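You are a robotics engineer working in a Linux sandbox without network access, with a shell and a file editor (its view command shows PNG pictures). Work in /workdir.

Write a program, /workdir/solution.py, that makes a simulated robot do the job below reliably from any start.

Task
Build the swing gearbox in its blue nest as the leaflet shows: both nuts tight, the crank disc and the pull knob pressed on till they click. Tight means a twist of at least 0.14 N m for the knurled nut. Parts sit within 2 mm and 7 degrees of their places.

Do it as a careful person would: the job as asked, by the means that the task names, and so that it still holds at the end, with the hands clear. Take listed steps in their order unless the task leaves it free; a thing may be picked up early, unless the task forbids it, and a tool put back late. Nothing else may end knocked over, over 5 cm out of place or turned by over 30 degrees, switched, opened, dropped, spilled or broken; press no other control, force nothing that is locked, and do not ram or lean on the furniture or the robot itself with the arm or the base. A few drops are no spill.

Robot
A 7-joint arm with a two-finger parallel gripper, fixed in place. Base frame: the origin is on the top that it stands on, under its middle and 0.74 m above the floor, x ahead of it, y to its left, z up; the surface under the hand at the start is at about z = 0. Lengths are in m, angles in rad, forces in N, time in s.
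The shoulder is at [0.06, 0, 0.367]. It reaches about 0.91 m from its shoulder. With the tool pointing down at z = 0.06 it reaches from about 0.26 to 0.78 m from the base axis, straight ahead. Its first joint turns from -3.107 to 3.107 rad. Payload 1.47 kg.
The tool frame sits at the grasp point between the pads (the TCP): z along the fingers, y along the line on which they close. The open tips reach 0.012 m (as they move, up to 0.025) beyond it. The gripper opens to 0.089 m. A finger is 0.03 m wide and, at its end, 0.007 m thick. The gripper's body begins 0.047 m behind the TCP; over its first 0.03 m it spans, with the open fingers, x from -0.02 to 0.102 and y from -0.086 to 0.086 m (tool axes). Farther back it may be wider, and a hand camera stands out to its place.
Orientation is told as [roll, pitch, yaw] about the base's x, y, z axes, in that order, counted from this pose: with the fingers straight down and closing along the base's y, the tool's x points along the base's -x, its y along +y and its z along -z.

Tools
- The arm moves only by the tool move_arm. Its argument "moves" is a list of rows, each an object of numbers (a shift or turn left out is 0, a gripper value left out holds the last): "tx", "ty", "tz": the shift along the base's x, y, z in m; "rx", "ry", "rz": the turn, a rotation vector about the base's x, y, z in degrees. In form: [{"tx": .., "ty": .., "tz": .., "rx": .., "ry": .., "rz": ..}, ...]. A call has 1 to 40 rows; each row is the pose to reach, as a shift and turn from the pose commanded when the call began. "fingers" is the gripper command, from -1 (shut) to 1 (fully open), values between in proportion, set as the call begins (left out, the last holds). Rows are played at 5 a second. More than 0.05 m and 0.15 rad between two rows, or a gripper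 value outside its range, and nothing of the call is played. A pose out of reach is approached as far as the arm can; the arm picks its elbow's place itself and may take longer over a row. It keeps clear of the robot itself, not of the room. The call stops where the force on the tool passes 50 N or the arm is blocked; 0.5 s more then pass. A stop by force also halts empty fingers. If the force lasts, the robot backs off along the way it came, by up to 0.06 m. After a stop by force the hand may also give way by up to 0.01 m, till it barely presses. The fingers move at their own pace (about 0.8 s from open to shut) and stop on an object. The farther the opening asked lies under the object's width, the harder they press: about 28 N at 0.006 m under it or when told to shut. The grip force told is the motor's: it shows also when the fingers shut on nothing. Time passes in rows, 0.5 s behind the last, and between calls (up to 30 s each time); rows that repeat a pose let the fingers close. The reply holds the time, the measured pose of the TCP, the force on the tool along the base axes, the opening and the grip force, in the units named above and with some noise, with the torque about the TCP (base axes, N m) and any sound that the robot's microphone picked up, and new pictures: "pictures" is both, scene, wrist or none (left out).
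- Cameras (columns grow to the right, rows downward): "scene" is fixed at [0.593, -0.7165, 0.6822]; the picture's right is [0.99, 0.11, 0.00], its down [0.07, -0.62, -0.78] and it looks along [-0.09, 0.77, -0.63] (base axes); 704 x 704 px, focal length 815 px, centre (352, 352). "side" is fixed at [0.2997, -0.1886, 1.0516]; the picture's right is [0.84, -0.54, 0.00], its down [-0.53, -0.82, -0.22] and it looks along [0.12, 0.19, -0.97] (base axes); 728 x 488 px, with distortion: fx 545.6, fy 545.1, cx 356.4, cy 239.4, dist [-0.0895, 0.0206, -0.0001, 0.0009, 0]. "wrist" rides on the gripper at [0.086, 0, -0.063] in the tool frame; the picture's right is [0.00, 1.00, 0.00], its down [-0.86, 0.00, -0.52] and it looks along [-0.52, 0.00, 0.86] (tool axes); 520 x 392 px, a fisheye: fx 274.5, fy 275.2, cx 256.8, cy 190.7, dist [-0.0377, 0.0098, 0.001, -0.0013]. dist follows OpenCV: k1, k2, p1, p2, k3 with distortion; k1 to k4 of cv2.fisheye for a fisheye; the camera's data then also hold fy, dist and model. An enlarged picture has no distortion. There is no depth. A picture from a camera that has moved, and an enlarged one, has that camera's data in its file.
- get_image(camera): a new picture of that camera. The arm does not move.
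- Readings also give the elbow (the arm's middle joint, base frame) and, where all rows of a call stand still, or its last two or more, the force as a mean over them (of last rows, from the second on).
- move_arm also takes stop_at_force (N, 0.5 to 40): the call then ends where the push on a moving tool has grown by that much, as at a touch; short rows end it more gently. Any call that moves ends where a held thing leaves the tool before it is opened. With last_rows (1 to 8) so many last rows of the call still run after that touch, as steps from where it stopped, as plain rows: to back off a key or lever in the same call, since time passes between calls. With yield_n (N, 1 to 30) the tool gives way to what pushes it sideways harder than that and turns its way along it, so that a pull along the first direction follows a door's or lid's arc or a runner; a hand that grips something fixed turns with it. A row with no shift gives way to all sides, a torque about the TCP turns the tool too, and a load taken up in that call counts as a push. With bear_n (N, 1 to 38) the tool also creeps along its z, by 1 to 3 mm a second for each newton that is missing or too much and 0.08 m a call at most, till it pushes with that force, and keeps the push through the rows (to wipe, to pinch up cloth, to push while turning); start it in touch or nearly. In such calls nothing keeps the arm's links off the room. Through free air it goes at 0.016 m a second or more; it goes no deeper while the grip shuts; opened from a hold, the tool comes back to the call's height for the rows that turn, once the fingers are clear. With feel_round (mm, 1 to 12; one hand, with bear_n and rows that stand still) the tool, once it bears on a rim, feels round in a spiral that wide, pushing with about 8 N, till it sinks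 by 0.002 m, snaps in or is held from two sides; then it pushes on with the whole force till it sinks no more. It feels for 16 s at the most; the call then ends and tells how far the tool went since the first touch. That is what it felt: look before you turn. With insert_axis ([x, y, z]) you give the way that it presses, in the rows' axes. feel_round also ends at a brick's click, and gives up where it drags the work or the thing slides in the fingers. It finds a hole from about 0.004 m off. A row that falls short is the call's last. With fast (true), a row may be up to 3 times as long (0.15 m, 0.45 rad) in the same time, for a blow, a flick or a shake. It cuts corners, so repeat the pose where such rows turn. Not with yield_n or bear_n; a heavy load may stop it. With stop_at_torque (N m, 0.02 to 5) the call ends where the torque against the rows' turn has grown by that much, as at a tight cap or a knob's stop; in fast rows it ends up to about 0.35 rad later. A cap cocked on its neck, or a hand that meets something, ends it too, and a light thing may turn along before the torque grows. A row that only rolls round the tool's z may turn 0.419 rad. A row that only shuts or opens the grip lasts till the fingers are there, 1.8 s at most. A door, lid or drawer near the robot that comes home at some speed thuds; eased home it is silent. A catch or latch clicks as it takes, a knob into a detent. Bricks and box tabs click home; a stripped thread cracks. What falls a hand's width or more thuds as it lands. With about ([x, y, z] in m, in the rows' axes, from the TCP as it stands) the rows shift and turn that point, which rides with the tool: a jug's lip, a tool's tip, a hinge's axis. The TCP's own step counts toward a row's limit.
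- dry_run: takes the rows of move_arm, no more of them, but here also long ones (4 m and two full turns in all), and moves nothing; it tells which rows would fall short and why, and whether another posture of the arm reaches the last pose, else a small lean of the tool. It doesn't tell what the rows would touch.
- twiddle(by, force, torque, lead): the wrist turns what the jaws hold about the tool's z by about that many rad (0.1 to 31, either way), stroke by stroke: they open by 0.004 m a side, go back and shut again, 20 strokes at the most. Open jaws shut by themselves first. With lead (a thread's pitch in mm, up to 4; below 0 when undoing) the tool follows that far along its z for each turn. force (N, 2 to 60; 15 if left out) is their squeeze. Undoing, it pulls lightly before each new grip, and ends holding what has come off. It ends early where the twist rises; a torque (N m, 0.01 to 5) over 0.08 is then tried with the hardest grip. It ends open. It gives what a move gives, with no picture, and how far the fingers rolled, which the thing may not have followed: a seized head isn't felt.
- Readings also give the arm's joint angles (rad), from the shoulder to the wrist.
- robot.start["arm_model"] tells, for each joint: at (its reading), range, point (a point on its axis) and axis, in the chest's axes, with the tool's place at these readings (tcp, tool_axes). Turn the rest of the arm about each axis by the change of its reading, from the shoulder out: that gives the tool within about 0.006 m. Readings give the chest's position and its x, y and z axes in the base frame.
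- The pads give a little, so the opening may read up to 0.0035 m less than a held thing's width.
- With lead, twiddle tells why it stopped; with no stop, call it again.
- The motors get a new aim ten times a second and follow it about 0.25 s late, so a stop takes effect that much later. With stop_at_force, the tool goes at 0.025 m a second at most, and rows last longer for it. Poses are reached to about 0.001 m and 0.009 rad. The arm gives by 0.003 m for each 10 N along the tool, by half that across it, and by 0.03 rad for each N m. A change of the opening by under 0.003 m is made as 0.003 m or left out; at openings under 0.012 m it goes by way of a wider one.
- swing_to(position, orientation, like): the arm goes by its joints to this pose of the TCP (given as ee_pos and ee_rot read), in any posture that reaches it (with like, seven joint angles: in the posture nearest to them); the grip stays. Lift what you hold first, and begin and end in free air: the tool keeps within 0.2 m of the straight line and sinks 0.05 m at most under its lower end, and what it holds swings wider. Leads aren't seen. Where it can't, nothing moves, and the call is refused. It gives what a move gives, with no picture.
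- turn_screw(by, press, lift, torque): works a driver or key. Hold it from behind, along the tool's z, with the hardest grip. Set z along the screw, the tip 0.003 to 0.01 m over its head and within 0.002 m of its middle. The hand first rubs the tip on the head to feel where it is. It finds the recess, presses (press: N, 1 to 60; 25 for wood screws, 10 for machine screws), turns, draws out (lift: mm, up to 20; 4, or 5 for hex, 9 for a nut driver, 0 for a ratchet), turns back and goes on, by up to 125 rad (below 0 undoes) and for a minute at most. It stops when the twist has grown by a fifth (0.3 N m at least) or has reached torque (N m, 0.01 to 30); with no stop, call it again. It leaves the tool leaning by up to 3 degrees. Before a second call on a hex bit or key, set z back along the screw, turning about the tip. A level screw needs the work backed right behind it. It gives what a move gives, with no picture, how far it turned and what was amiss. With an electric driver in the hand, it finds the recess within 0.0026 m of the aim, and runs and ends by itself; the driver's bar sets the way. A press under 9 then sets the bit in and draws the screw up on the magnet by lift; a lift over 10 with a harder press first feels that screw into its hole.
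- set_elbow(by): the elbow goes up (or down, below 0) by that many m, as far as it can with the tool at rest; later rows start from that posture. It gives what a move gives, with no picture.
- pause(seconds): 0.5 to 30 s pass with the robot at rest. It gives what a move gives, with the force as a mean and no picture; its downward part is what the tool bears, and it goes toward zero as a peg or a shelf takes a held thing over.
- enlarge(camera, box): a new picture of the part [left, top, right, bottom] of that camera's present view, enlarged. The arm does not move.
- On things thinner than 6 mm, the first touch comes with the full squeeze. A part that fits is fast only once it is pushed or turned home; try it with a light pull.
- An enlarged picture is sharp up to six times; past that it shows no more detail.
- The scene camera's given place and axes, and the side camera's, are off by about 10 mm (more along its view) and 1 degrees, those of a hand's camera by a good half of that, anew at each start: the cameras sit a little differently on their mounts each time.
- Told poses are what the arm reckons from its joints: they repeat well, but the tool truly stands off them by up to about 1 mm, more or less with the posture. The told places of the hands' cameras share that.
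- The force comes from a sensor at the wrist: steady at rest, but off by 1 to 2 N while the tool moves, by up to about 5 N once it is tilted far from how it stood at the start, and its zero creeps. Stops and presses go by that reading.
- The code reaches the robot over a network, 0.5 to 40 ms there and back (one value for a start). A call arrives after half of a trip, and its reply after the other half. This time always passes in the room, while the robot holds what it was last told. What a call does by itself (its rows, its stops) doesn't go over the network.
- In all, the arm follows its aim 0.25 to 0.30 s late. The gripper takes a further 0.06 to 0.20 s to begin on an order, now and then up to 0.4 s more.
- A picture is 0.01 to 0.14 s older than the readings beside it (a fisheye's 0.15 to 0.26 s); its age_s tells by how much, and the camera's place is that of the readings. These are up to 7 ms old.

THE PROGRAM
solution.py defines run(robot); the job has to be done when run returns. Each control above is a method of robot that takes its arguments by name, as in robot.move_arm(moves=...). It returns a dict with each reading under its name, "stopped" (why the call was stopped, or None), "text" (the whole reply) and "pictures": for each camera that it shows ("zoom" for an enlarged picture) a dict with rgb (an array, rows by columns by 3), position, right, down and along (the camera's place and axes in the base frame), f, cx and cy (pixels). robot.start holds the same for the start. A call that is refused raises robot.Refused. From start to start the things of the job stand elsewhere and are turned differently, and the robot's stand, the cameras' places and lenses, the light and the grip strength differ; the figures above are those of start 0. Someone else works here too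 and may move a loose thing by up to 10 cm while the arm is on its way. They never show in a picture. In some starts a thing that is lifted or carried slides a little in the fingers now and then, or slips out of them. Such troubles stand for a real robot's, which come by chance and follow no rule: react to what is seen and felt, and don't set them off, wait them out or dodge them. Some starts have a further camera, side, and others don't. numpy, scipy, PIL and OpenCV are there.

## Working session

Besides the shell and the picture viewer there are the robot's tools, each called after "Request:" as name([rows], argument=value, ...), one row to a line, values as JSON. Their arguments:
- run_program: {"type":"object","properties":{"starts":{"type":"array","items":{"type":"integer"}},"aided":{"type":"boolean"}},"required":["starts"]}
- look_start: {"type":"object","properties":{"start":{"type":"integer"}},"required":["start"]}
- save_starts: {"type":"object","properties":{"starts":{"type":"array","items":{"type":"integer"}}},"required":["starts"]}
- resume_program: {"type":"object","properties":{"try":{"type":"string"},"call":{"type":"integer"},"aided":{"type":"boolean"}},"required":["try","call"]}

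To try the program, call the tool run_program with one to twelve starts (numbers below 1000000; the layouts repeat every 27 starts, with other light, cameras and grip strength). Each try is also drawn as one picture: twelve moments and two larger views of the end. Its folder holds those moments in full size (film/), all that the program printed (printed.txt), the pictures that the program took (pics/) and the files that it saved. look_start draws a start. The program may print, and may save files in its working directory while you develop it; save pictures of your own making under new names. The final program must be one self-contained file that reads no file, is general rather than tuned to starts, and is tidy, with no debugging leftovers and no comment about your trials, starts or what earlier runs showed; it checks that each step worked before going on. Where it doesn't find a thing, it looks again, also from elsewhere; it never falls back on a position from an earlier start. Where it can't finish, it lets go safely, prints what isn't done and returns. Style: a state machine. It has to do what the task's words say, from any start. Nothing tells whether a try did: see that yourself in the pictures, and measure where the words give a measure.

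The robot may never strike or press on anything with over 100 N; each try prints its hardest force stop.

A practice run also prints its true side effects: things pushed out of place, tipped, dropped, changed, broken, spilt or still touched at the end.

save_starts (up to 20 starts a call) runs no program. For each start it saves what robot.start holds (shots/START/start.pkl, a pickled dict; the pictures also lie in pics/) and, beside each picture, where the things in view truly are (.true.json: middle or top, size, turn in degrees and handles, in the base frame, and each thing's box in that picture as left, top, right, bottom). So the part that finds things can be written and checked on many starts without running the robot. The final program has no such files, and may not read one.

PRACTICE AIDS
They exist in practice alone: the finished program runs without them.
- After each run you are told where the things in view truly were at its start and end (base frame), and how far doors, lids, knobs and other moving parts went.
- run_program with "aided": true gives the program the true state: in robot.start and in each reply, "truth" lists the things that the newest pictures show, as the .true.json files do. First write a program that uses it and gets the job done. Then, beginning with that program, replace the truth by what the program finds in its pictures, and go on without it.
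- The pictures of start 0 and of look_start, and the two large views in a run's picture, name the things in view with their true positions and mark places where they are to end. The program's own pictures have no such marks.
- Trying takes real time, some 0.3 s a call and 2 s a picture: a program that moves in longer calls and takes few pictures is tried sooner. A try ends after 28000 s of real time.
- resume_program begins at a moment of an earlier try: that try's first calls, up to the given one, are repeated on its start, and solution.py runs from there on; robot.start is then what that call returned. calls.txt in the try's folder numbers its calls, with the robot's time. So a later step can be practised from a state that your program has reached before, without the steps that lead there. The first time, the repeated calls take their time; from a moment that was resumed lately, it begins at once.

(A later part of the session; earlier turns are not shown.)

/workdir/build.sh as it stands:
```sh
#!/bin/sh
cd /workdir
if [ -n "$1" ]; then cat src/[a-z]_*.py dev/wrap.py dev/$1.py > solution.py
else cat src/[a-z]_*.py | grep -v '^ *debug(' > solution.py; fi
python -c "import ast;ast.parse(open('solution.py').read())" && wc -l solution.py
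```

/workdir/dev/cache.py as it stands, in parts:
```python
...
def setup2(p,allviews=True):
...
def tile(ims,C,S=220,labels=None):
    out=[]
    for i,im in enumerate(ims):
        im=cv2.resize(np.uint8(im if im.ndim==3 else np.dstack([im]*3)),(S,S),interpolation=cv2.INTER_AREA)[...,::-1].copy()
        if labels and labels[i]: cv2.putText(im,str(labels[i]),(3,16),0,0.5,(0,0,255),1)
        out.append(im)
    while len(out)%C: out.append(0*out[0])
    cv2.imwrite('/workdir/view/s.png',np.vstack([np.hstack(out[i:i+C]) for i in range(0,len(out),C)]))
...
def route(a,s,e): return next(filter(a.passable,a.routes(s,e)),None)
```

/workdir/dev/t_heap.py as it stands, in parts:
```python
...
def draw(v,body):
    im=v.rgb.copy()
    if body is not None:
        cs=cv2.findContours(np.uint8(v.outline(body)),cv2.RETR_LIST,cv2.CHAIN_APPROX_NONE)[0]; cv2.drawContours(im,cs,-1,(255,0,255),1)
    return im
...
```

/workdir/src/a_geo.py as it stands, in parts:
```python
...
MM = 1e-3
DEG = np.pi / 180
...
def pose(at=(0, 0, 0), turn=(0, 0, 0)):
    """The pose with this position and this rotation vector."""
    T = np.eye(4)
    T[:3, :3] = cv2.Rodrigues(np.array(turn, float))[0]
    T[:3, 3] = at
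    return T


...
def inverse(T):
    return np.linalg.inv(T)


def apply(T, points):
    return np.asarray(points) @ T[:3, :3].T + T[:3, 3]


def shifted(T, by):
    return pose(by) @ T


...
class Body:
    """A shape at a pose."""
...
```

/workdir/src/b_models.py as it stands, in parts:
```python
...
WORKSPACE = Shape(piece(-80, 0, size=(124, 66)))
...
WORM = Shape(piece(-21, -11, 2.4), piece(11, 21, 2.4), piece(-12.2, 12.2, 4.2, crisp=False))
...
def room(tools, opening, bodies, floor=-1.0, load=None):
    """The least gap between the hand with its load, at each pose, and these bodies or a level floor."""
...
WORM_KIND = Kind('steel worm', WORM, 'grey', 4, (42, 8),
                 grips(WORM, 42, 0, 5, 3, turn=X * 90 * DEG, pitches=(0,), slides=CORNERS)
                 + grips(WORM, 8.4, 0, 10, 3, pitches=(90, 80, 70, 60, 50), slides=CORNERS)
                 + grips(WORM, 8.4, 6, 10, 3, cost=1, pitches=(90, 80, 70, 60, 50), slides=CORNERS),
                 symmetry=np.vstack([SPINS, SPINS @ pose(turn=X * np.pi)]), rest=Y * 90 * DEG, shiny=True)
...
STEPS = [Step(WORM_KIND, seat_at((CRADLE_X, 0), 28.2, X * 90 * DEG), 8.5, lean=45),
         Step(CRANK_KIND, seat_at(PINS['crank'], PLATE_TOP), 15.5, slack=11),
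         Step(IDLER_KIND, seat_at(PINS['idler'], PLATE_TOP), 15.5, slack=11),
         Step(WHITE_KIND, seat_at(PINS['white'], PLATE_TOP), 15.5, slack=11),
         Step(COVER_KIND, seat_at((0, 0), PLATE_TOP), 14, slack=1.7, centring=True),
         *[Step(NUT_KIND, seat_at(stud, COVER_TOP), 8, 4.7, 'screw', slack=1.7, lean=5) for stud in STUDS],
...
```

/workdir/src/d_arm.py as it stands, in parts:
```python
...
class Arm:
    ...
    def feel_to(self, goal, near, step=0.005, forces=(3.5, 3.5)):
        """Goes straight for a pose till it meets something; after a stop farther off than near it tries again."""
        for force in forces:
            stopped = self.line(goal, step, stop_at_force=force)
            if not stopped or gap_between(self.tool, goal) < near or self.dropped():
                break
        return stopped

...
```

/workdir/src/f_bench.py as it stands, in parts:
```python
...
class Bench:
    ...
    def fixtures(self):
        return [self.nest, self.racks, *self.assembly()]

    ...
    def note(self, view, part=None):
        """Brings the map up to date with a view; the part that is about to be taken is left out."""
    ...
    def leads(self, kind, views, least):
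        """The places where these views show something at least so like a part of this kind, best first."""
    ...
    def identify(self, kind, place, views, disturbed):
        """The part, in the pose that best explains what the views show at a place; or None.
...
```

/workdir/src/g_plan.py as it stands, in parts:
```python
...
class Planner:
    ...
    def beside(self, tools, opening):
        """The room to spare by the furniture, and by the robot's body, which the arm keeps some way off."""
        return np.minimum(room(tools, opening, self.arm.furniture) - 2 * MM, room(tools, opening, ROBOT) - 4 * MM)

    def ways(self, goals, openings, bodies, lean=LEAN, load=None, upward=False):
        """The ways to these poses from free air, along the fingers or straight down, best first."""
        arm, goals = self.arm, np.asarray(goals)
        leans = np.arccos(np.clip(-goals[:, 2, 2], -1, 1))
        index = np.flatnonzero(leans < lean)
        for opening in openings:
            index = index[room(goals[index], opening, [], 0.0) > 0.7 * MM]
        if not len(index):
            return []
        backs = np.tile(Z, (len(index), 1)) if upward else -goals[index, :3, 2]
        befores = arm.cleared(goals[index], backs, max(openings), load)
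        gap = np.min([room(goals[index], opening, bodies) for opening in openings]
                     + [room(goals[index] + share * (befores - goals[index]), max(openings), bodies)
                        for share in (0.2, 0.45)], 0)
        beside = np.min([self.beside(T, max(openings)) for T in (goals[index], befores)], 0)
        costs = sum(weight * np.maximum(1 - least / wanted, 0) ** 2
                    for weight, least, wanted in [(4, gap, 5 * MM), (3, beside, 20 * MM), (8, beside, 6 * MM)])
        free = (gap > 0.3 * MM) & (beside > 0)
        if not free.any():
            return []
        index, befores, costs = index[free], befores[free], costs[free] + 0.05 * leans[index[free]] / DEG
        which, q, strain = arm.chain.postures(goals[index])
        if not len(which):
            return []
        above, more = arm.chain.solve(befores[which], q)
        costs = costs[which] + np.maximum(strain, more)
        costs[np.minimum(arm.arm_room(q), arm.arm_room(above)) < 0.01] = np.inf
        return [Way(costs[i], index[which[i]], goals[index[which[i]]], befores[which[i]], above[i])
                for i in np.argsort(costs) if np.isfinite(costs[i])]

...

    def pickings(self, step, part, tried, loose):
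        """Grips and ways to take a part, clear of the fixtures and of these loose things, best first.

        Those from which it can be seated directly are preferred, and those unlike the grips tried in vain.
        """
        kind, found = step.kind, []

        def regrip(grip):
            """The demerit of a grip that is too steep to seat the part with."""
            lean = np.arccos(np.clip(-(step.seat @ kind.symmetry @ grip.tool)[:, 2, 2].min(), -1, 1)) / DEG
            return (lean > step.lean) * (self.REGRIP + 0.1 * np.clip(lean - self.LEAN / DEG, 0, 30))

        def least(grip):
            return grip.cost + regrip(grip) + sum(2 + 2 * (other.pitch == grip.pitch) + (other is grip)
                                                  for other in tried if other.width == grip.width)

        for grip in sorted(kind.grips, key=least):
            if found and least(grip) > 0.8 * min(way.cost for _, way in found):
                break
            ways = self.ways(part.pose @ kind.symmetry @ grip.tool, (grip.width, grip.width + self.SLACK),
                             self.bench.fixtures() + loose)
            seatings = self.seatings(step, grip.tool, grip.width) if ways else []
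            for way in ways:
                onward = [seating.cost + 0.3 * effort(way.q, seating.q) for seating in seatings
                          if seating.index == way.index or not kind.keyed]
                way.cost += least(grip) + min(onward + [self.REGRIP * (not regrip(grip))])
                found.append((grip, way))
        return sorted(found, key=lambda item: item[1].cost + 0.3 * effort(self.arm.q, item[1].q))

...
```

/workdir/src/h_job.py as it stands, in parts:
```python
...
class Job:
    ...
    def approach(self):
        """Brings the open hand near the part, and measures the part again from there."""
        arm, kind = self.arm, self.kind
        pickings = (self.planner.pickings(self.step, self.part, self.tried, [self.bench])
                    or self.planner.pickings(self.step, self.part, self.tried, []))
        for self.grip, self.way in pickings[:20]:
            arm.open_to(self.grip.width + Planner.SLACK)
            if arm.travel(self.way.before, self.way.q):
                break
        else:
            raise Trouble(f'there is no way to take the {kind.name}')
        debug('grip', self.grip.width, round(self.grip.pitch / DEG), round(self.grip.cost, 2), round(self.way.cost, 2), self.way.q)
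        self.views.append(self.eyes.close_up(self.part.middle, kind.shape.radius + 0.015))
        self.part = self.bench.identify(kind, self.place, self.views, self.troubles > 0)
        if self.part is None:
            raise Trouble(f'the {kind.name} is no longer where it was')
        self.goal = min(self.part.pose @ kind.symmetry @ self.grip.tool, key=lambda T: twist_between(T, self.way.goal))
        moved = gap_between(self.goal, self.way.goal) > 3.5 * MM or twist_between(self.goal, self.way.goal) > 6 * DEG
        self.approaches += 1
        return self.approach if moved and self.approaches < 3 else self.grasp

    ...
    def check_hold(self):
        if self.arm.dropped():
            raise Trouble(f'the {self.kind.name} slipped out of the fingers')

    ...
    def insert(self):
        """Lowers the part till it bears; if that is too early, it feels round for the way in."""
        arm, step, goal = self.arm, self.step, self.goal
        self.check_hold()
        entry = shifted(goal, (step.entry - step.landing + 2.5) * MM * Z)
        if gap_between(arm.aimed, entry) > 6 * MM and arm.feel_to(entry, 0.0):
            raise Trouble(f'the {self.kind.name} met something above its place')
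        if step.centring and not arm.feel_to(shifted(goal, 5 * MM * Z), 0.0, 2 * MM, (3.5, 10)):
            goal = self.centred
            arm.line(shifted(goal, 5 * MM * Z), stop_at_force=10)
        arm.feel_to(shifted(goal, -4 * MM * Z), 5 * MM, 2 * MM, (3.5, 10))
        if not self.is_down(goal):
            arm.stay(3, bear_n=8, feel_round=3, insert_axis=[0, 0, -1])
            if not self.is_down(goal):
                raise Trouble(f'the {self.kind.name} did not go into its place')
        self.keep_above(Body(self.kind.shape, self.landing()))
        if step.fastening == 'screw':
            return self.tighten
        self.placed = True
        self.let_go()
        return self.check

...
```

```bash
cd /workdir && cat src/d_arm.py
```

```text
# ---------------------------------------------------------------- the arm

class Chain:
    """The arm's kinematics, for many postures at once."""

    FLIP = 2.65                                 # the fifth joint with the wrist flipped, for near work

    def __init__(self, start):
        model, chest = start['arm_model'], np.array(start['chest position'])
        self.zero = np.array(model['at'])
        self.points = np.array(model['point']) + chest
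        self.axes = unit(np.array(model['axis']))
        self.tool = frame(*model['tool_axes'], model['tcp'] + chest)
        self.low, self.high = np.array(model['range']).T
        self.low[3] = 0.33                      # the elbow stays on this side of straight
        self.twists = np.zeros((7, 4, 4))
        for twist, point, axis in zip(self.twists, self.points, self.axes):
            twist[:3, :3] = np.cross(np.eye(3), axis)
            twist[:3, 3] = np.cross(point, axis)

    def forward(self, q):
        """The tool's poses, and a point and the direction of each joint's axis."""
        T = np.tile(np.eye(4), (len(q), 1, 1))
        points, axes = [], []
        for i, twist in enumerate(self.twists):
            points.append(T[:, :3, :3] @ self.points[i] + T[:, :3, 3])
            axes.append(T[:, :3, :3] @ self.axes[i])
            a = (q[:, i] - self.zero[i])[:, None, None]
            T = T @ (np.eye(4) + np.sin(a) * twist + (1 - np.cos(a)) * twist @ twist)
        return T @ self.tool, np.stack(points, 1), np.stack(axes, 1)

    def postures(self, tools):
        """The ways to reach tool poses, with the wrist plain or flipped: the pose's index, joints, strain."""
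        tools = np.asarray(tools)
        bearing = np.arctan2(tools[:, 1, 3], tools[:, 0, 3] - SHOULDER[0])
        upright = Rotation.from_rotvec(np.cross(-tools[:, :3, 2], Z)).apply(tools[:, :3, 0])
        roll = bearing - np.arctan2(upright[:, 1], upright[:, 0])
        seeds = []
        for flip, bend in [(0, 0.8), (self.FLIP, -0.5), (-self.FLIP, -0.5)]:
            seeds.append(np.tile([0, 0.3, 0, 2.1, flip, bend, 0], (len(tools), 1)))
            seeds[-1][:, 0], seeds[-1][:, 6] = bearing, wrap(roll - flip)
        index = np.tile(np.arange(len(tools)), 3)
        q, strain = self.solve(tools[index], np.vstack(seeds))
        found = np.isfinite(strain)
        return index[found], q[found], strain[found]

    def solve(self, tools, seeds, passing=False):
        """Joint angles for tool poses, near the seeds, and their strain (infinite if out of reach).

        Unless it is only passing through, the arm keeps its elbow up and its wrist easy.
        """
        tools = np.asarray(tools)
        q = seeds + np.zeros((len(tools), 7))
        margin = np.array([0.2, 0.2, 0.2, 0.2, 0.2, 0.2, 0.25])
        weight = np.array([0, 0, 0.4, 0, 0.2, 0, 0]) * (not passing)
        flipped = np.abs(q[:, 4]) > np.pi / 2
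        easy = np.outer(flipped * np.sign(q[:, 4]) * self.FLIP, np.arange(7) == 4)
        for _ in range(30):
            T, points, axes = self.forward(q)
            miss = np.hstack([400 * (tools[:, :3, 3] - T[:, :3, 3]),
                              50 * np.cross(T[:, :3, :3], tools[:, :3, :3], axis=1).sum(2)])
            J = np.concatenate([400 * np.cross(axes, T[:, None, :3, 3] - points), 100 * axes], 2)
            excess = q - np.clip(q, self.low + margin, self.high - margin)
            stiffness = weight + 0.05 + 150 * (excess != 0)
            step = np.linalg.solve(J @ J.transpose(0, 2, 1) + stiffness[:, None] * np.eye(7),
                                   J @ miss[..., None] - (weight * (q - easy) + 150 * excess)[..., None])[..., 0]
            q = q + step * np.minimum(1, 0.25 / (np.abs(step).max(1, keepdims=True) + 1e-9))
            if np.abs(step).max() < 2e-3:
                break
        strain = (3 * weight * (q - easy) ** 2 + 150 * excess ** 2).sum(1) + 0.3 * flipped
        strain += 3 * np.maximum(0.9 - q[:, 3], 0) ** 2 + 10 * np.maximum(q[:, 3] - 2.8, 0) ** 2
        strain += 15 * np.maximum(-1.1 - q[:, 1], 0) ** 2
        reached = (np.linalg.norm(miss, axis=1) < 0.5) & ((np.abs(q[:, 2]) < 0.9) | passing)
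        reached &= np.all((q > self.low + 0.08) & (q < self.high - 0.08), 1)
        return q, np.where(reached, strain, np.inf)

    def link_balls(self, q):
        """Centres and radii of balls that cover the forearm and the wrist."""
        points = self.forward(q)[1]
        forearm = [points[:, 3] + s * (points[:, 4] - points[:, 3]) for s in np.linspace(0, 0.8, 5)]
        return np.stack(forearm + [points[:, 4], points[:, 6]], 1), np.array([0.06] * 5 + [0.07, 0.055])


def effort(start, end):
    """How much of a way it is from one posture to another; a flip of the wrist counts extra."""
    return 0.45 * np.abs(end - start).max(-1) + 3 * (np.abs(end[..., 4] - start[..., 4]) > 1.5)


class Trouble(Exception):
    """A step that did not work; the state machine decides what follows."""


class Arm:
    """Moves the hand, clear of what is known to stand about."""

    CLUTTER = 0.040                             # no loose part on the bench stands higher,
    HEAP = 0.085                                # nor one that has fallen on the gearbox,
    UNKNOWN = 0.285                             # nor the leaflet
    MARGIN = 0.015
    STRIDE = np.array([1.5, 1.2, 0.8, 1.5, 0.55, 1.2, 5.0])     # how far each joint turns in one swing
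    LOW_ARCHES = [(0.015, [0.5]), (0.04, [0.5]), (0.03, [0.3, 0.7]), (0.09, [0.5]), (0.05, [0, 0.5, 1])]
    HIGH_ARCHES = [(0.12, [0.1, 0.5, 0.9]), (0.2, [0, 0.5, 1]), (0.12, np.arange(7) / 6), (0.3, np.arange(7) / 6)]

    def __init__(self, robot):
        self.robot = robot
        self.chain = Chain(robot.start)
        self.floor = self.UNKNOWN               # the height that the hand stays over in free air
        self.furniture = []                     # bodies that the whole arm keeps clear of
        self.work = []                          # bodies that the hand only passes over
        self.load = None                        # the held body, in the tool's frame
        self.pinched = None                     # the width of what the fingers squeeze
        self.clicked = False                    # whether a click has been heard since this was last cleared
        self.travelled = False                  # and whether the arm has got anywhere
        self.read(robot.start)

    def read(self, reply, aimed=None):
        """Takes in a reply. The pose aimed at, which the next rows count from, holds if the tool is about there."""
        self.tool = pose(reply['ee_pos'], Rotation.from_euler('xyz', reply['ee_rot']).as_rotvec()) @ DOWN
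        there = aimed is not None and gap_between(aimed, self.tool) < 1.8 * MM and twist_between(aimed, self.tool) < DEG
        self.aimed = aimed if there else self.tool
        self.q = np.array(reply['joint angles'])
        self.opening = reply['opening']
        self.clicked |= any(sound in str(reply.get('heard')) for sound in ('snap', 'click'))
        self.still = False
        return reply

    def rest(self):
        """Lets the arm come to rest, as a picture is older than the readings beside it."""
        if not self.still:
            self.read(self.robot.pause(seconds=0.5), self.aimed)
            self.still = True

    def play(self, tools, **options):
        """Plays rows through these poses."""
        rows = [dict(zip(('tx', 'ty', 'tz', 'rx', 'ry', 'rz'),
                         np.r_[T[:3, 3] - self.aimed[:3, 3], turn_between(self.aimed, T) / DEG].tolist()))
                for T in tools]
        if 'opening' in options:
            options['fingers'] = float(np.clip(2 * options.pop('opening') / FULL_OPENING - 1, -1, 1))
        return self.read(self.robot.move_arm(moves=rows, **options), None if 'bear_n' in options else tools[-1])

    def line(self, goal, step=0.03, **options):
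        """Goes straight to a pose. Tells why it was stopped, if it was."""
        start = self.aimed
        turn, shift = turn_between(start, goal), goal[:3, 3] - start[:3, 3]
        count = int(np.clip(np.ceil(max(np.linalg.norm(shift) / step, np.linalg.norm(turn) / 0.14)), 1, 40))
        stopped = self.play([shifted(turned(start, s * turn), s * shift) for s in np.arange(1, count + 1) / count],
                            **options)['stopped']
        if stopped and 'on the row' in stopped:
            share = (self.tool[:3, 3] - start[:3, 3]) @ shift / max(shift @ shift, 1e-9)
            self.aimed = shifted(turned(start, np.clip(share, 0, 1) * turn), share * shift)
        return stopped

    def stay(self, rows, **options):
        return self.play([self.aimed] * rows, **options)

    def open_to(self, opening):
        self.pinched = None
        if abs(opening - self.opening) > 2 * MM:
            self.stay(1, opening=opening)

    def pinch(self, width):
        """Squeezes something of this width. Tells whether it is there."""
        self.pinched = width
        self.stay(1, opening=width - 8 * MM)
        return -4 * MM < self.opening - width < 2 * MM

    def release(self):
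        self.load = None
        if self.pinched:
            self.open_to(max(self.opening, self.pinched) + 8 * MM)

    def feel_to(self, goal, near, step=0.005, forces=(3.5, 3.5)):
        """Goes straight for a pose till it meets something; after a stop farther off than near it tries again."""
        for force in forces:
            stopped = self.line(goal, step, stop_at_force=force)
            if not stopped or gap_between(self.tool, goal) < near or self.dropped():
                break
        return stopped

    def dropped(self):
        return self.load is not None and self.opening < self.pinched - 5 * MM

    def holds(self):
        return self.load is not None and not self.dropped()

    def rise(self, direction=Z):
        """Draws the hand back into free air. A held thing that resists is let go."""
        for _ in range(3):
            goal = self.cleared([self.aimed], direction, self.opening, self.load)[0]
            if gap_between(self.aimed, goal) < 1.5 * MM:
                break
            stopped = self.line(goal, 0.012, **({} if self.load is None else {'stop_at_force': 12}))
            if stopped and self.load is not None and not self.dropped():
                self.release()
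                raise Trouble('the part would not come up')

    def unfold(self):
        """Takes the hand straight up a little, and towards the middle of its reach, for a fresh posture."""
        at = self.aimed[:3, 3]
        out = np.clip(0.4 - np.linalg.norm((at - SHOULDER)[:2]), -0.1, 0.1) * (at[2] > self.UNKNOWN)
        self.line(shifted(self.aimed, out * outward(at) + np.clip(0.45 - at[2], 0, 0.08) * Z), stop_at_force=20)

    def cleared(self, tools, backs, opening, load):
        """These poses, each drawn back along its direction till the hand and its load are in free air."""
        tools = np.array(tools)
        for _ in range(40):
            lack = 5 * MM - room(tools, opening, self.work, self.floor, load)
            if lack.max() < 0.5 * MM:
                break
            tools[:, :3, 3] += backs * np.maximum(lack, 0)[:, None]
        return tools

    def arm_room(self, q):
        centres, radii = self.chain.link_balls(q)
        gaps = centres[..., 2] - self.floor
        for body in self.furniture + ROBOT[::2]:
            gaps = np.minimum(gaps, body.distance(centres))
        return (gaps - radii).min(1)

    def free_room(self, q, opening):
        """The gap in free air at each posture; over the bench a small one counts as enough."""
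        tools = self.chain.forward(q)[0]
        low = room(tools, opening, self.work, self.floor, self.load) + self.MARGIN - 3 * MM
        beside = room(tools, opening, self.furniture + ROBOT, load=self.load)
        return np.minimum.reduce([low, beside, self.arm_room(q)])

    def passable(self, stops):
        """Whether the swings through these postures are direct and clear; only near its ends may the way be tight."""
        legs = np.linspace(stops[:-1], stops[1:], 48, axis=1)
        tips = [self.chain.forward(leg)[0][:, :3, 3] for leg in legs]
        if any(np.linalg.norm(p - np.linspace(p[0], p[-1], len(p)), axis=1).max() > 0.16
               or p[:, 2].min() < min(p[0, 2], p[-1, 2]) - 0.035 for p in tips):
            return False
        tips, gaps = np.vstack(tips), self.free_room(np.vstack(legs), self.opening)
        needed = np.min([gaps[i] - 2 * MM + 0.15 * np.linalg.norm(tips - tips[i], axis=1) for i in (0, -1)], 0)
        return np.all(gaps >= np.minimum(needed, self.MARGIN))

    def aside(self, q):
        """A posture near this one in which the hand has more room."""
        tool = self.chain.forward(q[None])[0][0]
        near, strain = self.chain.solve([shifted(tool, apply(spin, (0.08, 0, 0.03))) for spin in SPINS[::3]], q)
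        near = np.vstack([q, near[np.isfinite(strain)]])
        return near[np.argmax(self.free_room(near, self.opening) + self.free_room((near + q) / 2, self.opening))]

    def arches(self, start, end, rise, shares):
        """Postures at these shares of the way between two others, with the hand raised, and perhaps moved in or out."""
        share = np.array(shares)[:, None]
        seeds = start + share * (end - start)
        tools = self.chain.forward(seeds)[0]
        ends = self.chain.forward(np.array([start, end]))[0][:, 2, 3]
        tools[:, 2, 3] = ends[0] + share[:, 0] * (ends[1] - ends[0]) + rise
        for out, passing in itertools.product((0, 0.06, -0.06, -0.15), (False, True)):
            vias, strain = self.chain.solve([shifted(T, out * outward(T[:3, 3])) for T in tools], seeds, passing)
            if np.isfinite(strain).all():
                yield vias

    def routes(self, start, end):
        """Ever wider ways from one posture to another, as the postures to swing through."""
        yield np.array([start, end])
        for arches, sidestep in itertools.product((self.LOW_ARCHES, self.HIGH_ARCHES), (False, True)):
            first, last = ([start, self.aside(start)], [self.aside(end), end]) if sidestep else ([start], [end])
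            for arch in arches:
                for vias in self.arches(first[-1], last[0], *arch):
                    yield np.array([*first, *vias, *last])

    def travel(self, goal, q):
        """Goes through free air to a pose, in the posture q. Tells whether there was a way."""
        self.rise()
        near = np.abs(q - self.q).max() < 0.35 and gap_between(self.tool, goal) < 0.02
        stops = np.array([self.q, q]) if near else next(filter(self.passable, self.routes(self.q, q)), None)
        if stops is None:
            return False
        stops = np.vstack([np.linspace(a, b, 2 + int(np.max(np.abs(b - a) / self.STRIDE)))[1:]
                           for a, b in zip(stops, stops[1:])])
        for tool, like in zip([*self.chain.forward(stops)[0][:-1], goal], stops):
            orientation = Rotation.from_matrix((tool @ DOWN)[:3, :3]).as_euler('xyz')
            try:
                reply = self.robot.swing_to(position=tool[:3, 3].tolist(), orientation=orientation.tolist(),
                                            like=like.tolist())
            except self.robot.Refused:
                return False
            if self.read(reply, tool)['stopped']:
                raise Trouble('stopped on the way: ' + reply['stopped'])
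        arrived = gap_between(self.tool, goal) < 5 * MM
        self.travelled |= arrived
        return arrived

    def take(self, ways):
        """Travels to the start of the best of these ways that it can get to; gives that way, or None."""
        for way in sorted(ways, key=lambda way: way.cost + 0.3 * effort(self.q, way.q))[:20]:
            if self.travel(way.before, way.q):
                return way
        return None

    def reach_best(self, tools, costs):
        """Travels to the cheapest of these poses that is free and in reach. Tells whether there was a way."""
        tools = np.asarray(tools)
        index, q, strain = self.chain.postures(tools)
        costs = np.asarray(costs)[index] + strain + effort(self.q, q)
        costs[self.free_room(q, self.opening) < 0.8 * self.MARGIN] = np.inf
        return any(np.isfinite(costs[i]) and self.travel(tools[index[i]], q[i]) for i in np.argsort(costs)[:8])
```

```bash
cd /workdir && cat > dev/t_414.py <<'E'
from dev.cache import *
import dev.off as O
p=R('031_start414'); j,V=setup2(p); b=j.bench; k=WORM_KIND; j.arm.floor=0.04; j.arm.work=[Body(WORKSPACE,shifted(b.nest.pose,0.05*Z))]
vs=[V(32)]
part=b.identify(k,b.leads(k,vs[:1],0.3)[0],vs,True); b.note(vs[0],part)
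leaf=j.arm.furniture[1].pose
print(apply(inverse(leaf),part.middle)*1000, (inverse(leaf)@part.pose)[:3,2])
out=[]
for g in WORM_KIND.grips:
    goals=part.pose@k.symmetry@g.tool; ok=-goals[:,2,2]>np.cos(70*DEG); goals=goals[ok]
    if not len(goals): continue
    r=np.min([room(goals,g.width+s*MM,b.fixtures())*1000 for s in (0,9)],0)
    fl=np.min([room(goals,g.width+s*MM,[],0.)*1000 for s in (0,9)],0)
    each=[room(goals,g.width+9*MM,[f])*1000 for f in j.arm.furniture]
    for i,T in enumerate(goals):
        if fl[i]>0.7: out.append((min(e[i] for e in each),g.width,round(g.pitch/DEG),round(np.arccos(-T[2,2])/DEG),round(r[i],1),round(fl[i],1),[round(e[i],1) for e in each]))
for o in sorted(out,reverse=True)[:20]: print(o)
E
./py -m dev.t_414; grep -n "def fixtures" -A6 src/f_bench.py
```

```text
[-218.03   68.88    4.27] [-0.27  0.96 -0.  ]
(np.float64(0.033285344019532134), 0.042, 0, 40, np.float64(114.8), np.float64(1.0), [np.float64(4.7), np.float64(0.0), np.float64(82.8)])
(np.float64(-0.15689432621002197), 0.042, 0, 60, np.float64(103.1), np.float64(1.8), [np.float64(9.9), np.float64(-0.2), np.float64(88.3)])
(np.float64(-1.2840330600738525), 0.042, 0, 60, np.float64(103.2), np.float64(1.2), [np.float64(9.8), np.float64(-1.3), np.float64(88.0)])
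(np.float64(-10.536557795479894), 0.042, 0, 20, np.float64(125.2), np.float64(2.0), [np.float64(-10.5), np.float64(-0.0), np.float64(76.3)])
(np.float64(-10.660387376323342), 0.042, 0, 20, np.float64(124.5), np.float64(1.4), [np.float64(-10.7), np.float64(0.1), np.float64(76.7)])
(np.float64(-10.700711246579887), 0.042, 0, 20, np.float64(124.7), np.float64(0.7), [np.float64(-10.7), np.float64(-1.3), np.float64(76.2)])
(np.float64(-10.889705665409567), 0.042, 0, 30, np.float64(119.5), np.float64(1.0), [np.float64(-10.9), np.float64(0.1), np.float64(80.0)])
(np.float64(-11.6573925614357), 0.042, 0, 50, np.float64(108.9), np.float64(1.8), [np.float64(-11.7), np.float64(0.0), np.float64(85.7)])
(np.float64(-12.236265420913696), 0.042, 0, 30, np.float64(119.5), np.float64(1.0), [np.float64(-12.2), np.float64(0.1), np.float64(80.0)])
(np.float64(-12.272035658359528), 0.042, 0, 30, np.float64(120.3), np.float64(1.9), [np.float64(-12.3), np.float64(0.0), np.float64(79.6)])
(np.float64(-12.372250854969028), 0.008400000000000001, 60, 30, np.float64(154.4), np.float64(0.8), [np.float64(-5.3), np.float64(-2.3), np.float64(-12.4)])
(np.float64(-12.391770653426649), 0.042, 0, 30, np.float64(120.3), np.float64(1.9), [np.float64(-12.4), np.float64(0.0), np.float64(79.6)])
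(np.float64(-12.703595638275146), 0.042, 0, 50, np.float64(108.8), np.float64(0.9), [np.float64(-12.7), np.float64(-1.2), np.float64(85.5)])
(np.float64(-13.380858629941942), 0.042, 0, 10, np.float64(127.0), np.float64(1.0), [np.float64(-13.4), np.float64(-2.2), np.float64(74.6)])
(np.float64(-14.06517992913723), 0.008400000000000001, 60, 30, np.float64(93.9), np.float64(0.8), [np.float64(-14.1), np.float64(-2.3), np.float64(87.5)])
(np.float64(-14.26378118246794), 0.008400000000000001, 60, 30, np.float64(154.4), np.float64(0.8), [np.float64(-14.3), np.float64(-2.3), np.float64(-12.4)])
(np.float64(-14.328757695853712), 0.008400000000000001, 60, 30, np.float64(54.7), np.float64(0.8), [np.float64(-14.3), np.float64(-2.3), np.float64(123.1)])
(np.float64(-16.225166589021686), 0.008400000000000001, 70, 20, np.float64(152.1), np.float64(0.8), [np.float64(-16.2), np.float64(-2.5), np.float64(14.0)])
(np.float64(-17.77579966187477), 0.042, 0, 10, np.float64(128.5), np.float64(1.9), [np.float64(-17.8), np.float64(-3.5), np.float64(73.3)])
(np.float64(-18.17056089639664), 0.008400000000000001, 60, 30, np.float64(160.2), np.float64(0.8), [np.float64(-5.0), np.float64(-2.3), np.float64(-18.2)])
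74:    def fixtures(self):
75-        return [self.nest, self.racks, *self.assembly()]
76-
77-    def surface(self, points):
78-        """The height of what a part would rest on under these points; thin pins do not count."""
79-        heights = np.arange(0.5, 40) * MM
80-        columns = (np.asarray(points) * [1, 1, 0])[..., None, None, :] + np.outer(heights, Z)
```

```bash
cd /workdir && cat > dev/t_414b.py <<'E'
from dev.cache import *
import dev.off as O
p=R('031_start414'); j,V=setup2(p); b=j.bench
ims=[]
for c in (32,47,50,29,36,20):
    v=V(c); ims.append(draw(v,j.arm.furniture[:2],k=1)[...,::-1])
tile(ims,3,420)
print([ (t['name'],t) for t in V(32).truth if 'leaflet' in t['name'] or 'steel' in t['name']])
E
./py -m dev.t_414b | cut -c1-900
```

```text
[('steel worm', {'name': 'steel worm', 'centre': [0.542, -0.112, 0.005], 'size': [0.009, 0.042, 0.009], 'yaw': 106.0, 'tilt': 172, 'foot_top_z': [0.0, 0.01]}), ('gearbox leaflet', {'name': 'gearbox leaflet', 'centre': [0.569, -0.33, 0.133], 'size': [0.42, 0.193, 0.265], 'yaw': -90.0, 'tilt': 0, 'foot_top_z': [0.0, 0.265]})]
```

View /workdir/view/s.png

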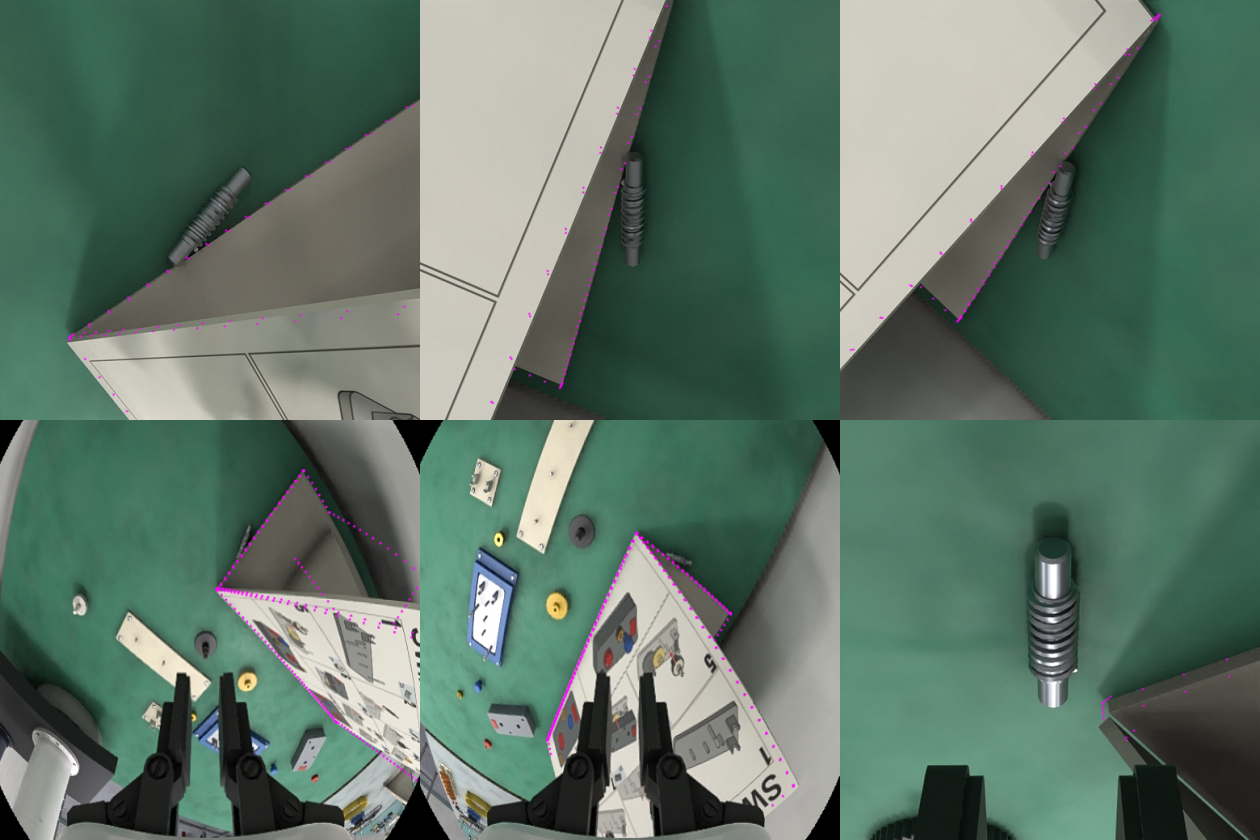

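```bash
cd /workdir && cat > /tmp/e.py <<'E'
import sys; sys.path.insert(0,'dev'); from sub import sub
sub('g_plan.py',[
('''    def ways(self, goals, openings, bodies, lean=LEAN, load=None, upward=False):
        """The ways to these poses from free air, along the fingers or straight down, best first."""
''','''    def ways(self, goals, openings, bodies, lean=LEAN, load=None, upward=False, waived=0.0):
        """The ways to these poses from free air, along the fingers or straight down, best first.

        Some of the room to spare may be waived, as the hand goes the last stretch by feel.
        """
'''),
("free = (gap > 0.3 * MM) & (beside > 0)","free = np.minimum(gap - 0.3 * MM, beside) > -waived"),
("def pickings(self, step, part, tried, loose):","def pickings(self, step, part, tried, loose, waived=0.0):"),
("self.bench.fixtures() + loose)","self.bench.fixtures() + loose, waived=waived)"),
])
sub('h_job.py',[
("""                    or self.planner.pickings(self.step, self.part, self.tried, []))
""","""                    or self.planner.pickings(self.step, self.part, self.tried, [])
                    or self.planner.pickings(self.step, self.part, self.tried, [], waived=2.5 * MM))
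"""),
])
E
python /tmp/e.py; cat > dev/t_414c.py <<'E'
from dev.cache import *
import dev.off as O
p=R('031_start414'); j,V=setup2(p); b=j.bench; k=WORM_KIND; j.arm.floor=0.04; j.arm.work=[Body(WORKSPACE,shifted(b.nest.pose,0.05*Z))]
vs=[V(32)]
part=b.identify(k,b.leads(k,vs[:1],0.3)[0],vs,True); b.note(vs[0],part)
def show(P):
    print(len(P))
    for g,w in P[:6]: print(round(g.width,4),round(g.pitch/DEG),round(w.cost,1),round(np.arccos(-w.goal[2,2])/DEG),room([w.goal],g.width+0.009,b.fixtures())*1000,j.planner.beside([w.goal],g.width+0.009)*1000, route(j.arm,j.arm.q,w.q) is not None)
t=time.time(); show(j.planner.pickings(STEPS[0],part,[],[],2.5*MM)); print(time.time()-t)
p=R('030_start386'); j,V=setup2(p); b=j.bench; k=WORM_KIND; j.arm.floor=0.04; j.arm.work=[Body(WORKSPACE,shifted(b.nest.pose,0.05*Z))]
part=Body(WORM,b.plate@pose(np.array([-33,-6.1,18.4])*MM,X*90*DEG))
show(j.planner.pickings(STEPS[0],part,[],[],2.5*MM))
E
./py -m dev.t_414c; grep -n -B12 -A14 "TROUBLE" runs/031_start405/debug.txt | cut -c1-200 | head -70
```

```text
1
0.042 0 22.9 40 [114.77] [-1.97] True
0.6745223999023438
18
0.042 0 32.9 40 [-0.28] [-0.38] True
0.042 0 33.2 40 [-0.28] [-0.38] True
0.042 0 33.0 40 [-0.28] [-0.38] True
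0.042 0 33.6 40 [-0.28] [-0.38] True
0.042 0 33.6 40 [-0.28] [-0.38] True
0.042 0 35.1 40 [-0.28] [-0.38] True
67-  #47 move_4 {'stop_at_force': 12} t59.8 w70 c6 p[0.1348, 0.3044, 0.0763] r[ 0.   -0.    2.64] F[-0.2, 0.0, 0.2] o0.0119 g20.2   
68-STATE carry
69-  #48 swing  t61.5 w73 c6 p[0.3396, 0.2264, 0.0962] r[ 0.   -0.    2.64] F[-0.1, 0.0, 0.4] o0.0119 g19.3    dq 0.00
70-  #49 swing  t63.7 w76 c6 p[0.4634, 0.0141, 0.0869] r[ 0.   -0.    2.64] F[-0.2, 0.3, 0.1] o0.0119 g19.8    dq 0.01
71-STATE aim
72-  #51 enlarge
73-held [(np.float64(0.67), array([-0. ,  0.4,  0.5]), array([-0. , -0.6, -0. ])), (np.float64(0.68), array([0. , 0.4, 0.4]), array([-0. , -0.8, -0. ]))]
74-  #52 enlarge
75-sight 0.76 [-0.13 -0.06  0.13 -0.05 -0.08 -0.09  0.09 -0.16  0.11]
76-  #53 move_1  t65.7 w80 c7 p[0.463, 0.0143, 0.0872] r[0.   0.01 2.63] F[-0.3, 0.0, 0.2] o0.0119 g19.9   
77-STATE insert
78-  #54 move_5 {'stop_at_force': 3.5} t66.7 w81 c7 p[0.4634, 0.0146, 0.0735] r[0.   0.01 2.64] F[-0.1, -0.1, 0.6] o0.004 g0.2  stopped in row 4: the held thing left the tool; the commanded pose is no
79:TROUBLE the black crank gear met something above its place
80-STATE recover
81-  #55 move_1 {'fingers': -0.553} t68.6 w83 c7 p[0.4636, 0.0135, 0.0733] r[0.   0.01 2.64] F[0.0, -0.1, 0.5] o0.0201 g0.1 {'mean force': [-0.02, -0.14, 0.45]}  
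82-  #56 move_4  t70.0 w84 c7 p[0.4629, 0.0135, 0.1149] r[0.   0.01 2.64] F[-0.1, -0.1, 0.3] o0.0201 g0.0   
83-STATE check
84-  #58 enlarge
85-sight 0.69 [-0.26  0.16  0.45 -0.05 -0.03 -0.05  0.09 -0.05 -0.12]
86-check 0.59 0.98 [ 0.4 -0.3  0.5] 0.2 False
87-misturn -0.0
88-STATE begin_step
89-STEP yellow idler gear
90-STATE find
91-  #59 swing  t72.3 w87 c7 p[0.4918, 0.0723, 0.1347] r[0.   0.   2.79] F[-0.2, 0.2, 0.2] o0.0201 g0.0    dq 0.04
92-  #61 enlarge
93-identify yellow idler gear [[0.67, 0.99], [0.69, 0.99]] 2 0.67 0.99 [0.557 0.047 0.011] 0
```

```bash
cd /workdir && cat > /tmp/e.py <<'E'
import sys; sys.path.insert(0,'dev'); from sub import sub
sub('h_job.py',[
("""arm.feel_to(entry, 0.0):
""","""arm.feel_to(entry, 0.0):
            self.check_hold()
"""),
])
E
python /tmp/e.py; ./build.sh r3
```

```text
2030 solution.py
```

Request:
run_program(starts=[414,386], aided=true)

```text
start 414: the program ran to its end; ended at 603 s after 283 calls; force stops 0; side effects: none; picture: runs/032_start414/film.png
truly, at the start (base frame, m): crank gear middle [0.404, -0.157, 0.017], turned 112.0 degrees; idler gear middle [0.407, -0.257, 0.01], turned -57.0 degrees; worm gear middle [0.317, 0.051, 0.018], turned 105.0 degrees; steel worm middle [0.481, -0.09, 0.004], turned 147.0 degrees; gearbox cover middle [0.378, -0.535, 0.014], turned 35.0 degrees; knurled nut middle [0.283, -0.222, 0.006], turned 131.0 degrees; knurled nut middle [0.221, -0.581, 0.006], turned -68.0 degrees; crank disc middle [0.316, -0.704, 0.009], turned -108.0 degrees; pull knob middle [0.282, -0.503, 0.01], turned -2.0 degrees; gearbox plate middle [0.288, -0.338, 0.028], turned -89.0 degrees; gearbox leaflet middle [0.569, -0.33, 0.133], turned -90.0 degrees
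truly, at the end (base frame, m): crank gear middle [0.288, -0.364, 0.031], turned 52.0 degrees; idler gear middle [0.288, -0.338, 0.024], turned -100.0 degrees; worm gear middle [0.288, -0.312, 0.032], turned 31.0 degrees; steel worm middle [0.288, -0.293, 0.028], turned 91.0 degrees; gearbox cover middle [0.288, -0.338, 0.027], turned -89.0 degrees; knurled nut middle [0.266, -0.329, 0.045], turned 92.0 degrees; knurled nut middle [0.307, -0.385, 0.045], turned -103.0 degrees; crank disc middle [0.288, -0.364, 0.049], turned -89.0 degrees; pull knob middle [0.288, -0.312, 0.052], turned -12.0 degrees; gearbox plate middle [0.288, -0.338, 0.028], turned -89.0 degrees; gearbox leaflet middle [0.569, -0.33, 0.133], turned -90.0 degrees
The gearbox is built.
calls 284 clock 603.4 wall 1158 cpu 28

start 386: the program ran to its end; ended at 736 s after 349 calls; force stops 0; side effects: none; picture: runs/032_start386/film.png
truly, at the start (base frame, m): crank gear middle [0.345, -0.054, 0.017], turned 98.0 degrees; idler gear middle [0.271, -0.323, 0.01], turned -135.0 degrees; worm gear middle [0.39, 0.102, 0.018], turned -179.0 degrees; steel worm middle [0.21, -0.316, 0.004], turned -152.0 degrees; gearbox cover middle [0.305, -0.45, 0.014], turned -170.0 degrees; knurled nut middle [0.053, -0.285, 0.006], turned -108.0 degrees; knurled nut middle [0.173, -0.469, 0.006], turned 171.0 degrees; crank disc middle [0.285, -0.066, 0.009], turned 39.0 degrees; pull knob middle [0.037, -0.333, 0.01], turned 142.0 degrees; gearbox leaflet middle [0.49, -0.147, 0.133], turned -94.0 degrees; gearbox plate middle [0.204, -0.142, 0.028], turned -94.0 degrees
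truly, at the end (base frame, m): crank gear middle [0.202, -0.168, 0.031], turned 78.0 degrees; idler gear middle [0.204, -0.143, 0.024], turned -155.0 degrees; worm gear middle [0.206, -0.117, 0.032], turned -52.0 degrees; steel worm middle [0.208, -0.098, 0.028], turned -94.0 degrees; gearbox cover middle [0.204, -0.143, 0.027], turned -95.0 degrees; knurled nut middle [0.219, -0.191, 0.045], turned -89.0 degrees; knurled nut middle [0.183, -0.132, 0.045], turned -123.0 degrees; crank disc middle [0.202, -0.168, 0.049], turned -95.0 degrees; pull knob middle [0.206, -0.117, 0.052], turned -118.0 degrees; gearbox plate middle [0.204, -0.143, 0.028], turned -95.0 degrees; gearbox leaflet middle [0.49, -0.147, 0.133], turned -94.0 degrees
aim: the steel worm lies askew in the fingers
aim: the knurled nut lies askew in the fingers
The gearbox is built.
calls 350 clock 735.9 wall 1479 cpu 39
```

```bash
cd /workdir && sed -n 24,30p runs/031_start414/calls.txt | cut -c1-150; grep -n -m1 -B14 "no way" runs/030_start386/debug.txt | cut -c1-150; grep -B6 -A3 "askew" runs/032_start386/debug.txt | cut -c1-220; cat dev/r3.py
```

```text
24 29.6 s move_arm
25 31.7 s move_arm
26 33.0 s swing_to
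27 34.0 s pause
28 34.0 s enlarge
29 34.1 s get_image
30 36.7 s swing_to
23-grip 0.042 0 0.19 9.19 [-1.129  0.275  0.     2.667  0.     0.199 -1.61 ]
24-  #20 enlarge
25-identify steel worm [[0.72, 0.73], [0.73, 0.68]] 2 0.72 0.73 [ 0.208 -0.317  0.002] 0
26-STATE grasp
27-  #21 move_1  t28.9 w43 c8 p[0.2085, -0.3176, 0.0673] r[ 0.   -0.   -2.66] F[0.3, -0.4, 0.0] o0.0508 g0.2   
28-  #22 move_9 {'stop_at_force': 3.5} t31.3 w45 c8 p[0.2084, -0.3178, 0.0252] r[ 0.   -0.   -2.66] F[0.1, -0.1, 0.1] o0.0508 g0.0   
29-  #23 move_1 {'fingers': -0.236} t33.0 w46 c8 p[0.2084, -0.3177, 0.0253] r[ 0.   -0.   -2.66] F[0.2, -0.1, 0.4] o0.042 g27.3 {'mean force': [0.24, 
30-  #24 move_4 {'stop_at_force': 12} t35.4 w49 c8 p[0.2081, -0.3172, 0.0702] r[ 0.   -0.   -2.66] F[0.3, -0.2, -0.2] o0.042 g27.7   
31-STATE carry
32-  #25 swing  t36.8 w51 c8 p[0.2486, -0.288, 0.0782] r[ 0.06  0.05 -2.86] F[0.4, -0.1, 0.1] o0.042 g27.6    dq 0.04
33-  #26 swing  t38.2 w53 c8 p[0.2667, -0.252, 0.086] r[ 0.11  0.1  -3.07] F[0.8, -0.2, -0.1] o0.042 g27.4    dq 0.03
34-  #27 swing  t39.5 w55 c8 p[0.2617, -0.2058, 0.0917] r[0.14 0.14 3.  ] F[0.3, -0.2, 0.0] o0.042 g27.6    dq 0.03
35-  #28 swing  t40.9 w56 c8 p[0.2354, -0.1489, 0.0922] r[0.13 0.14 2.77] F[0.1, -0.4, 0.2] o0.042 g27.5    dq 0.02
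36-  #29 swing  t42.4 w58 c8 p[0.1893, -0.0816, 0.0909] r[0.12 0.09 2.55] F[-0.1, -0.3, -0.2] o0.042 g27.3    dq 0.20
37:  REFUSED swing_to it found no way there; nothing moved
STATE carry
  #26 swing  t35.6 w46 c7 p[0.2, -0.2132, 0.116] r[-0.22  0.29 -2.21] F[0.6, -0.6, -0.3] o0.042 g27.1    dq 0.12
  #27 swing  t37.1 w48 c7 p[0.2064, -0.1117, 0.0824] r[-0.04  0.71 -1.68] F[0.3, -0.2, -0.1] o0.042 g27.3    dq 0.04
STATE aim
  #29 enlarge
held [(np.float64(0.69), array([ 1.3, -0. ,  0.3]), array([ 0.1, -0. , -0.1])), (np.float64(0.68), array([ 2.1, -0. , -0.6]), array([ 0.1, -0.1, -0.1]))]
TROUBLE the steel worm lies askew in the fingers
STATE recover
STATE carry
  #30 swing  t39.6 w53 c8 p[0.2551, -0.1479, 0.1323] r[-0.04  0.72 -1.68] F[0.3, -0.2, -0.2] o0.042 g27.5    dq 0.00
--
  #150 move_4 {'stop_at_force': 12} t197.4 w278 c24 p[0.1729, -0.4697, 0.0748] r[ 0.   -0.    1.14] F[0.1, 0.0, -0.1] o0.0164 g19.9   
STATE carry
  #151 swing  t200.1 w283 c25 p[0.1834, -0.1329, 0.0844] r[0.  0.  0.1] F[0.4, -0.4, 0.2] o0.0164 g19.8    dq 0.01
STATE aim
  #153 enlarge
held [(np.float64(0.73), array([-0.8,  0. ,  0.5]), array([0. , 0.2, 0. ])), (np.float64(0.73), array([-0.9,  0. ,  0.7]), array([0. , 0.2, 0. ]))]
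TROUBLE the knurled nut lies askew in the fingers
STATE recover
STATE carry
  #154 swing  t204.6 w293 c25 p[0.1842, -0.1327, 0.0845] r[0.   0.   2.37] F[0.1, -0.2, -0.1] o0.016 g19.4    dq 0.18
def run(robot):
    spy = Spy(robot)
    job = None
    try:
        job = Job(spy)
        job.run()
    except Exception:
        traceback.print_exc(); debug(traceback.format_exc())
    spy.save()
    if job and job.bench: pickle.dump((job.eyes.trim, job.bench.nest.pose, job.bench.plate, job.arm.furniture[1].pose), open('cal.pkl', 'wb'))
    print('calls', len(spy.log), 'clock', [r['clock'] for _, _, r in spy.log if 'clock' in r][-1], 'wall', round(time.time() - spy.t0), 'cpu', round(time.process_time()))
```

Request:
resume_program(try="031_start414", call=26, aided=true)

```text
start 414: the program ran to its end; ended at 33 s after 0 calls; force stops 0; side effects: none; picture: runs/033_start414/film.png
truly, at the start (base frame, m): crank gear middle [0.404, -0.157, 0.017], turned 112.0 degrees; idler gear middle [0.407, -0.257, 0.01], turned -57.0 degrees; worm gear middle [0.317, 0.051, 0.018], turned 105.0 degrees; steel worm middle [0.481, -0.09, 0.004], turned 147.0 degrees; gearbox cover middle [0.378, -0.535, 0.014], turned 35.0 degrees; knurled nut middle [0.283, -0.222, 0.006], turned 131.0 degrees; knurled nut middle [0.221, -0.581, 0.006], turned -68.0 degrees; crank disc middle [0.316, -0.704, 0.009], turned -108.0 degrees; pull knob middle [0.282, -0.503, 0.01], turned -2.0 degrees; gearbox plate middle [0.288, -0.338, 0.028], turned -89.0 degrees; gearbox leaflet middle [0.569, -0.33, 0.133], turned -90.0 degrees
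truly, at the end (base frame, m): crank gear middle [0.404, -0.157, 0.017], turned 112.0 degrees; idler gear middle [0.407, -0.257, 0.01], turned -57.0 degrees; worm gear middle [0.317, 0.051, 0.018], turned 105.0 degrees; steel worm middle [0.542, -0.112, 0.005], turned 106.0 degrees; gearbox cover middle [0.378, -0.535, 0.014], turned 35.0 degrees; knurled nut middle [0.283, -0.222, 0.006], turned 131.0 degrees; knurled nut middle [0.221, -0.581, 0.006], turned -68.0 degrees; crank disc middle [0.316, -0.704, 0.009], turned -108.0 degrees; pull knob middle [0.282, -0.503, 0.01], turned -2.0 degrees; gearbox leaflet middle [0.569, -0.33, 0.133], turned -90.0 degrees; gearbox plate middle [0.288, -0.338, 0.028], turned -89.0 degrees
Traceback (most recent call last):
  File "solution.py", line 2024, in run
    job = Job(spy)
  File "solution.py", line 1524, in __init__
    self.eyes = Eyes(robot, self.arm)
                ~~~~^^^^^^^^^^^^^^^^^
  File "solution.py", line 1045, in __init__
    self.lens = self.first['wrist']
                ~~~~~~~~~~^^^^^^^^^
KeyError: 'wrist'
calls 1 clock 33.0 wall 0 cpu 1
```

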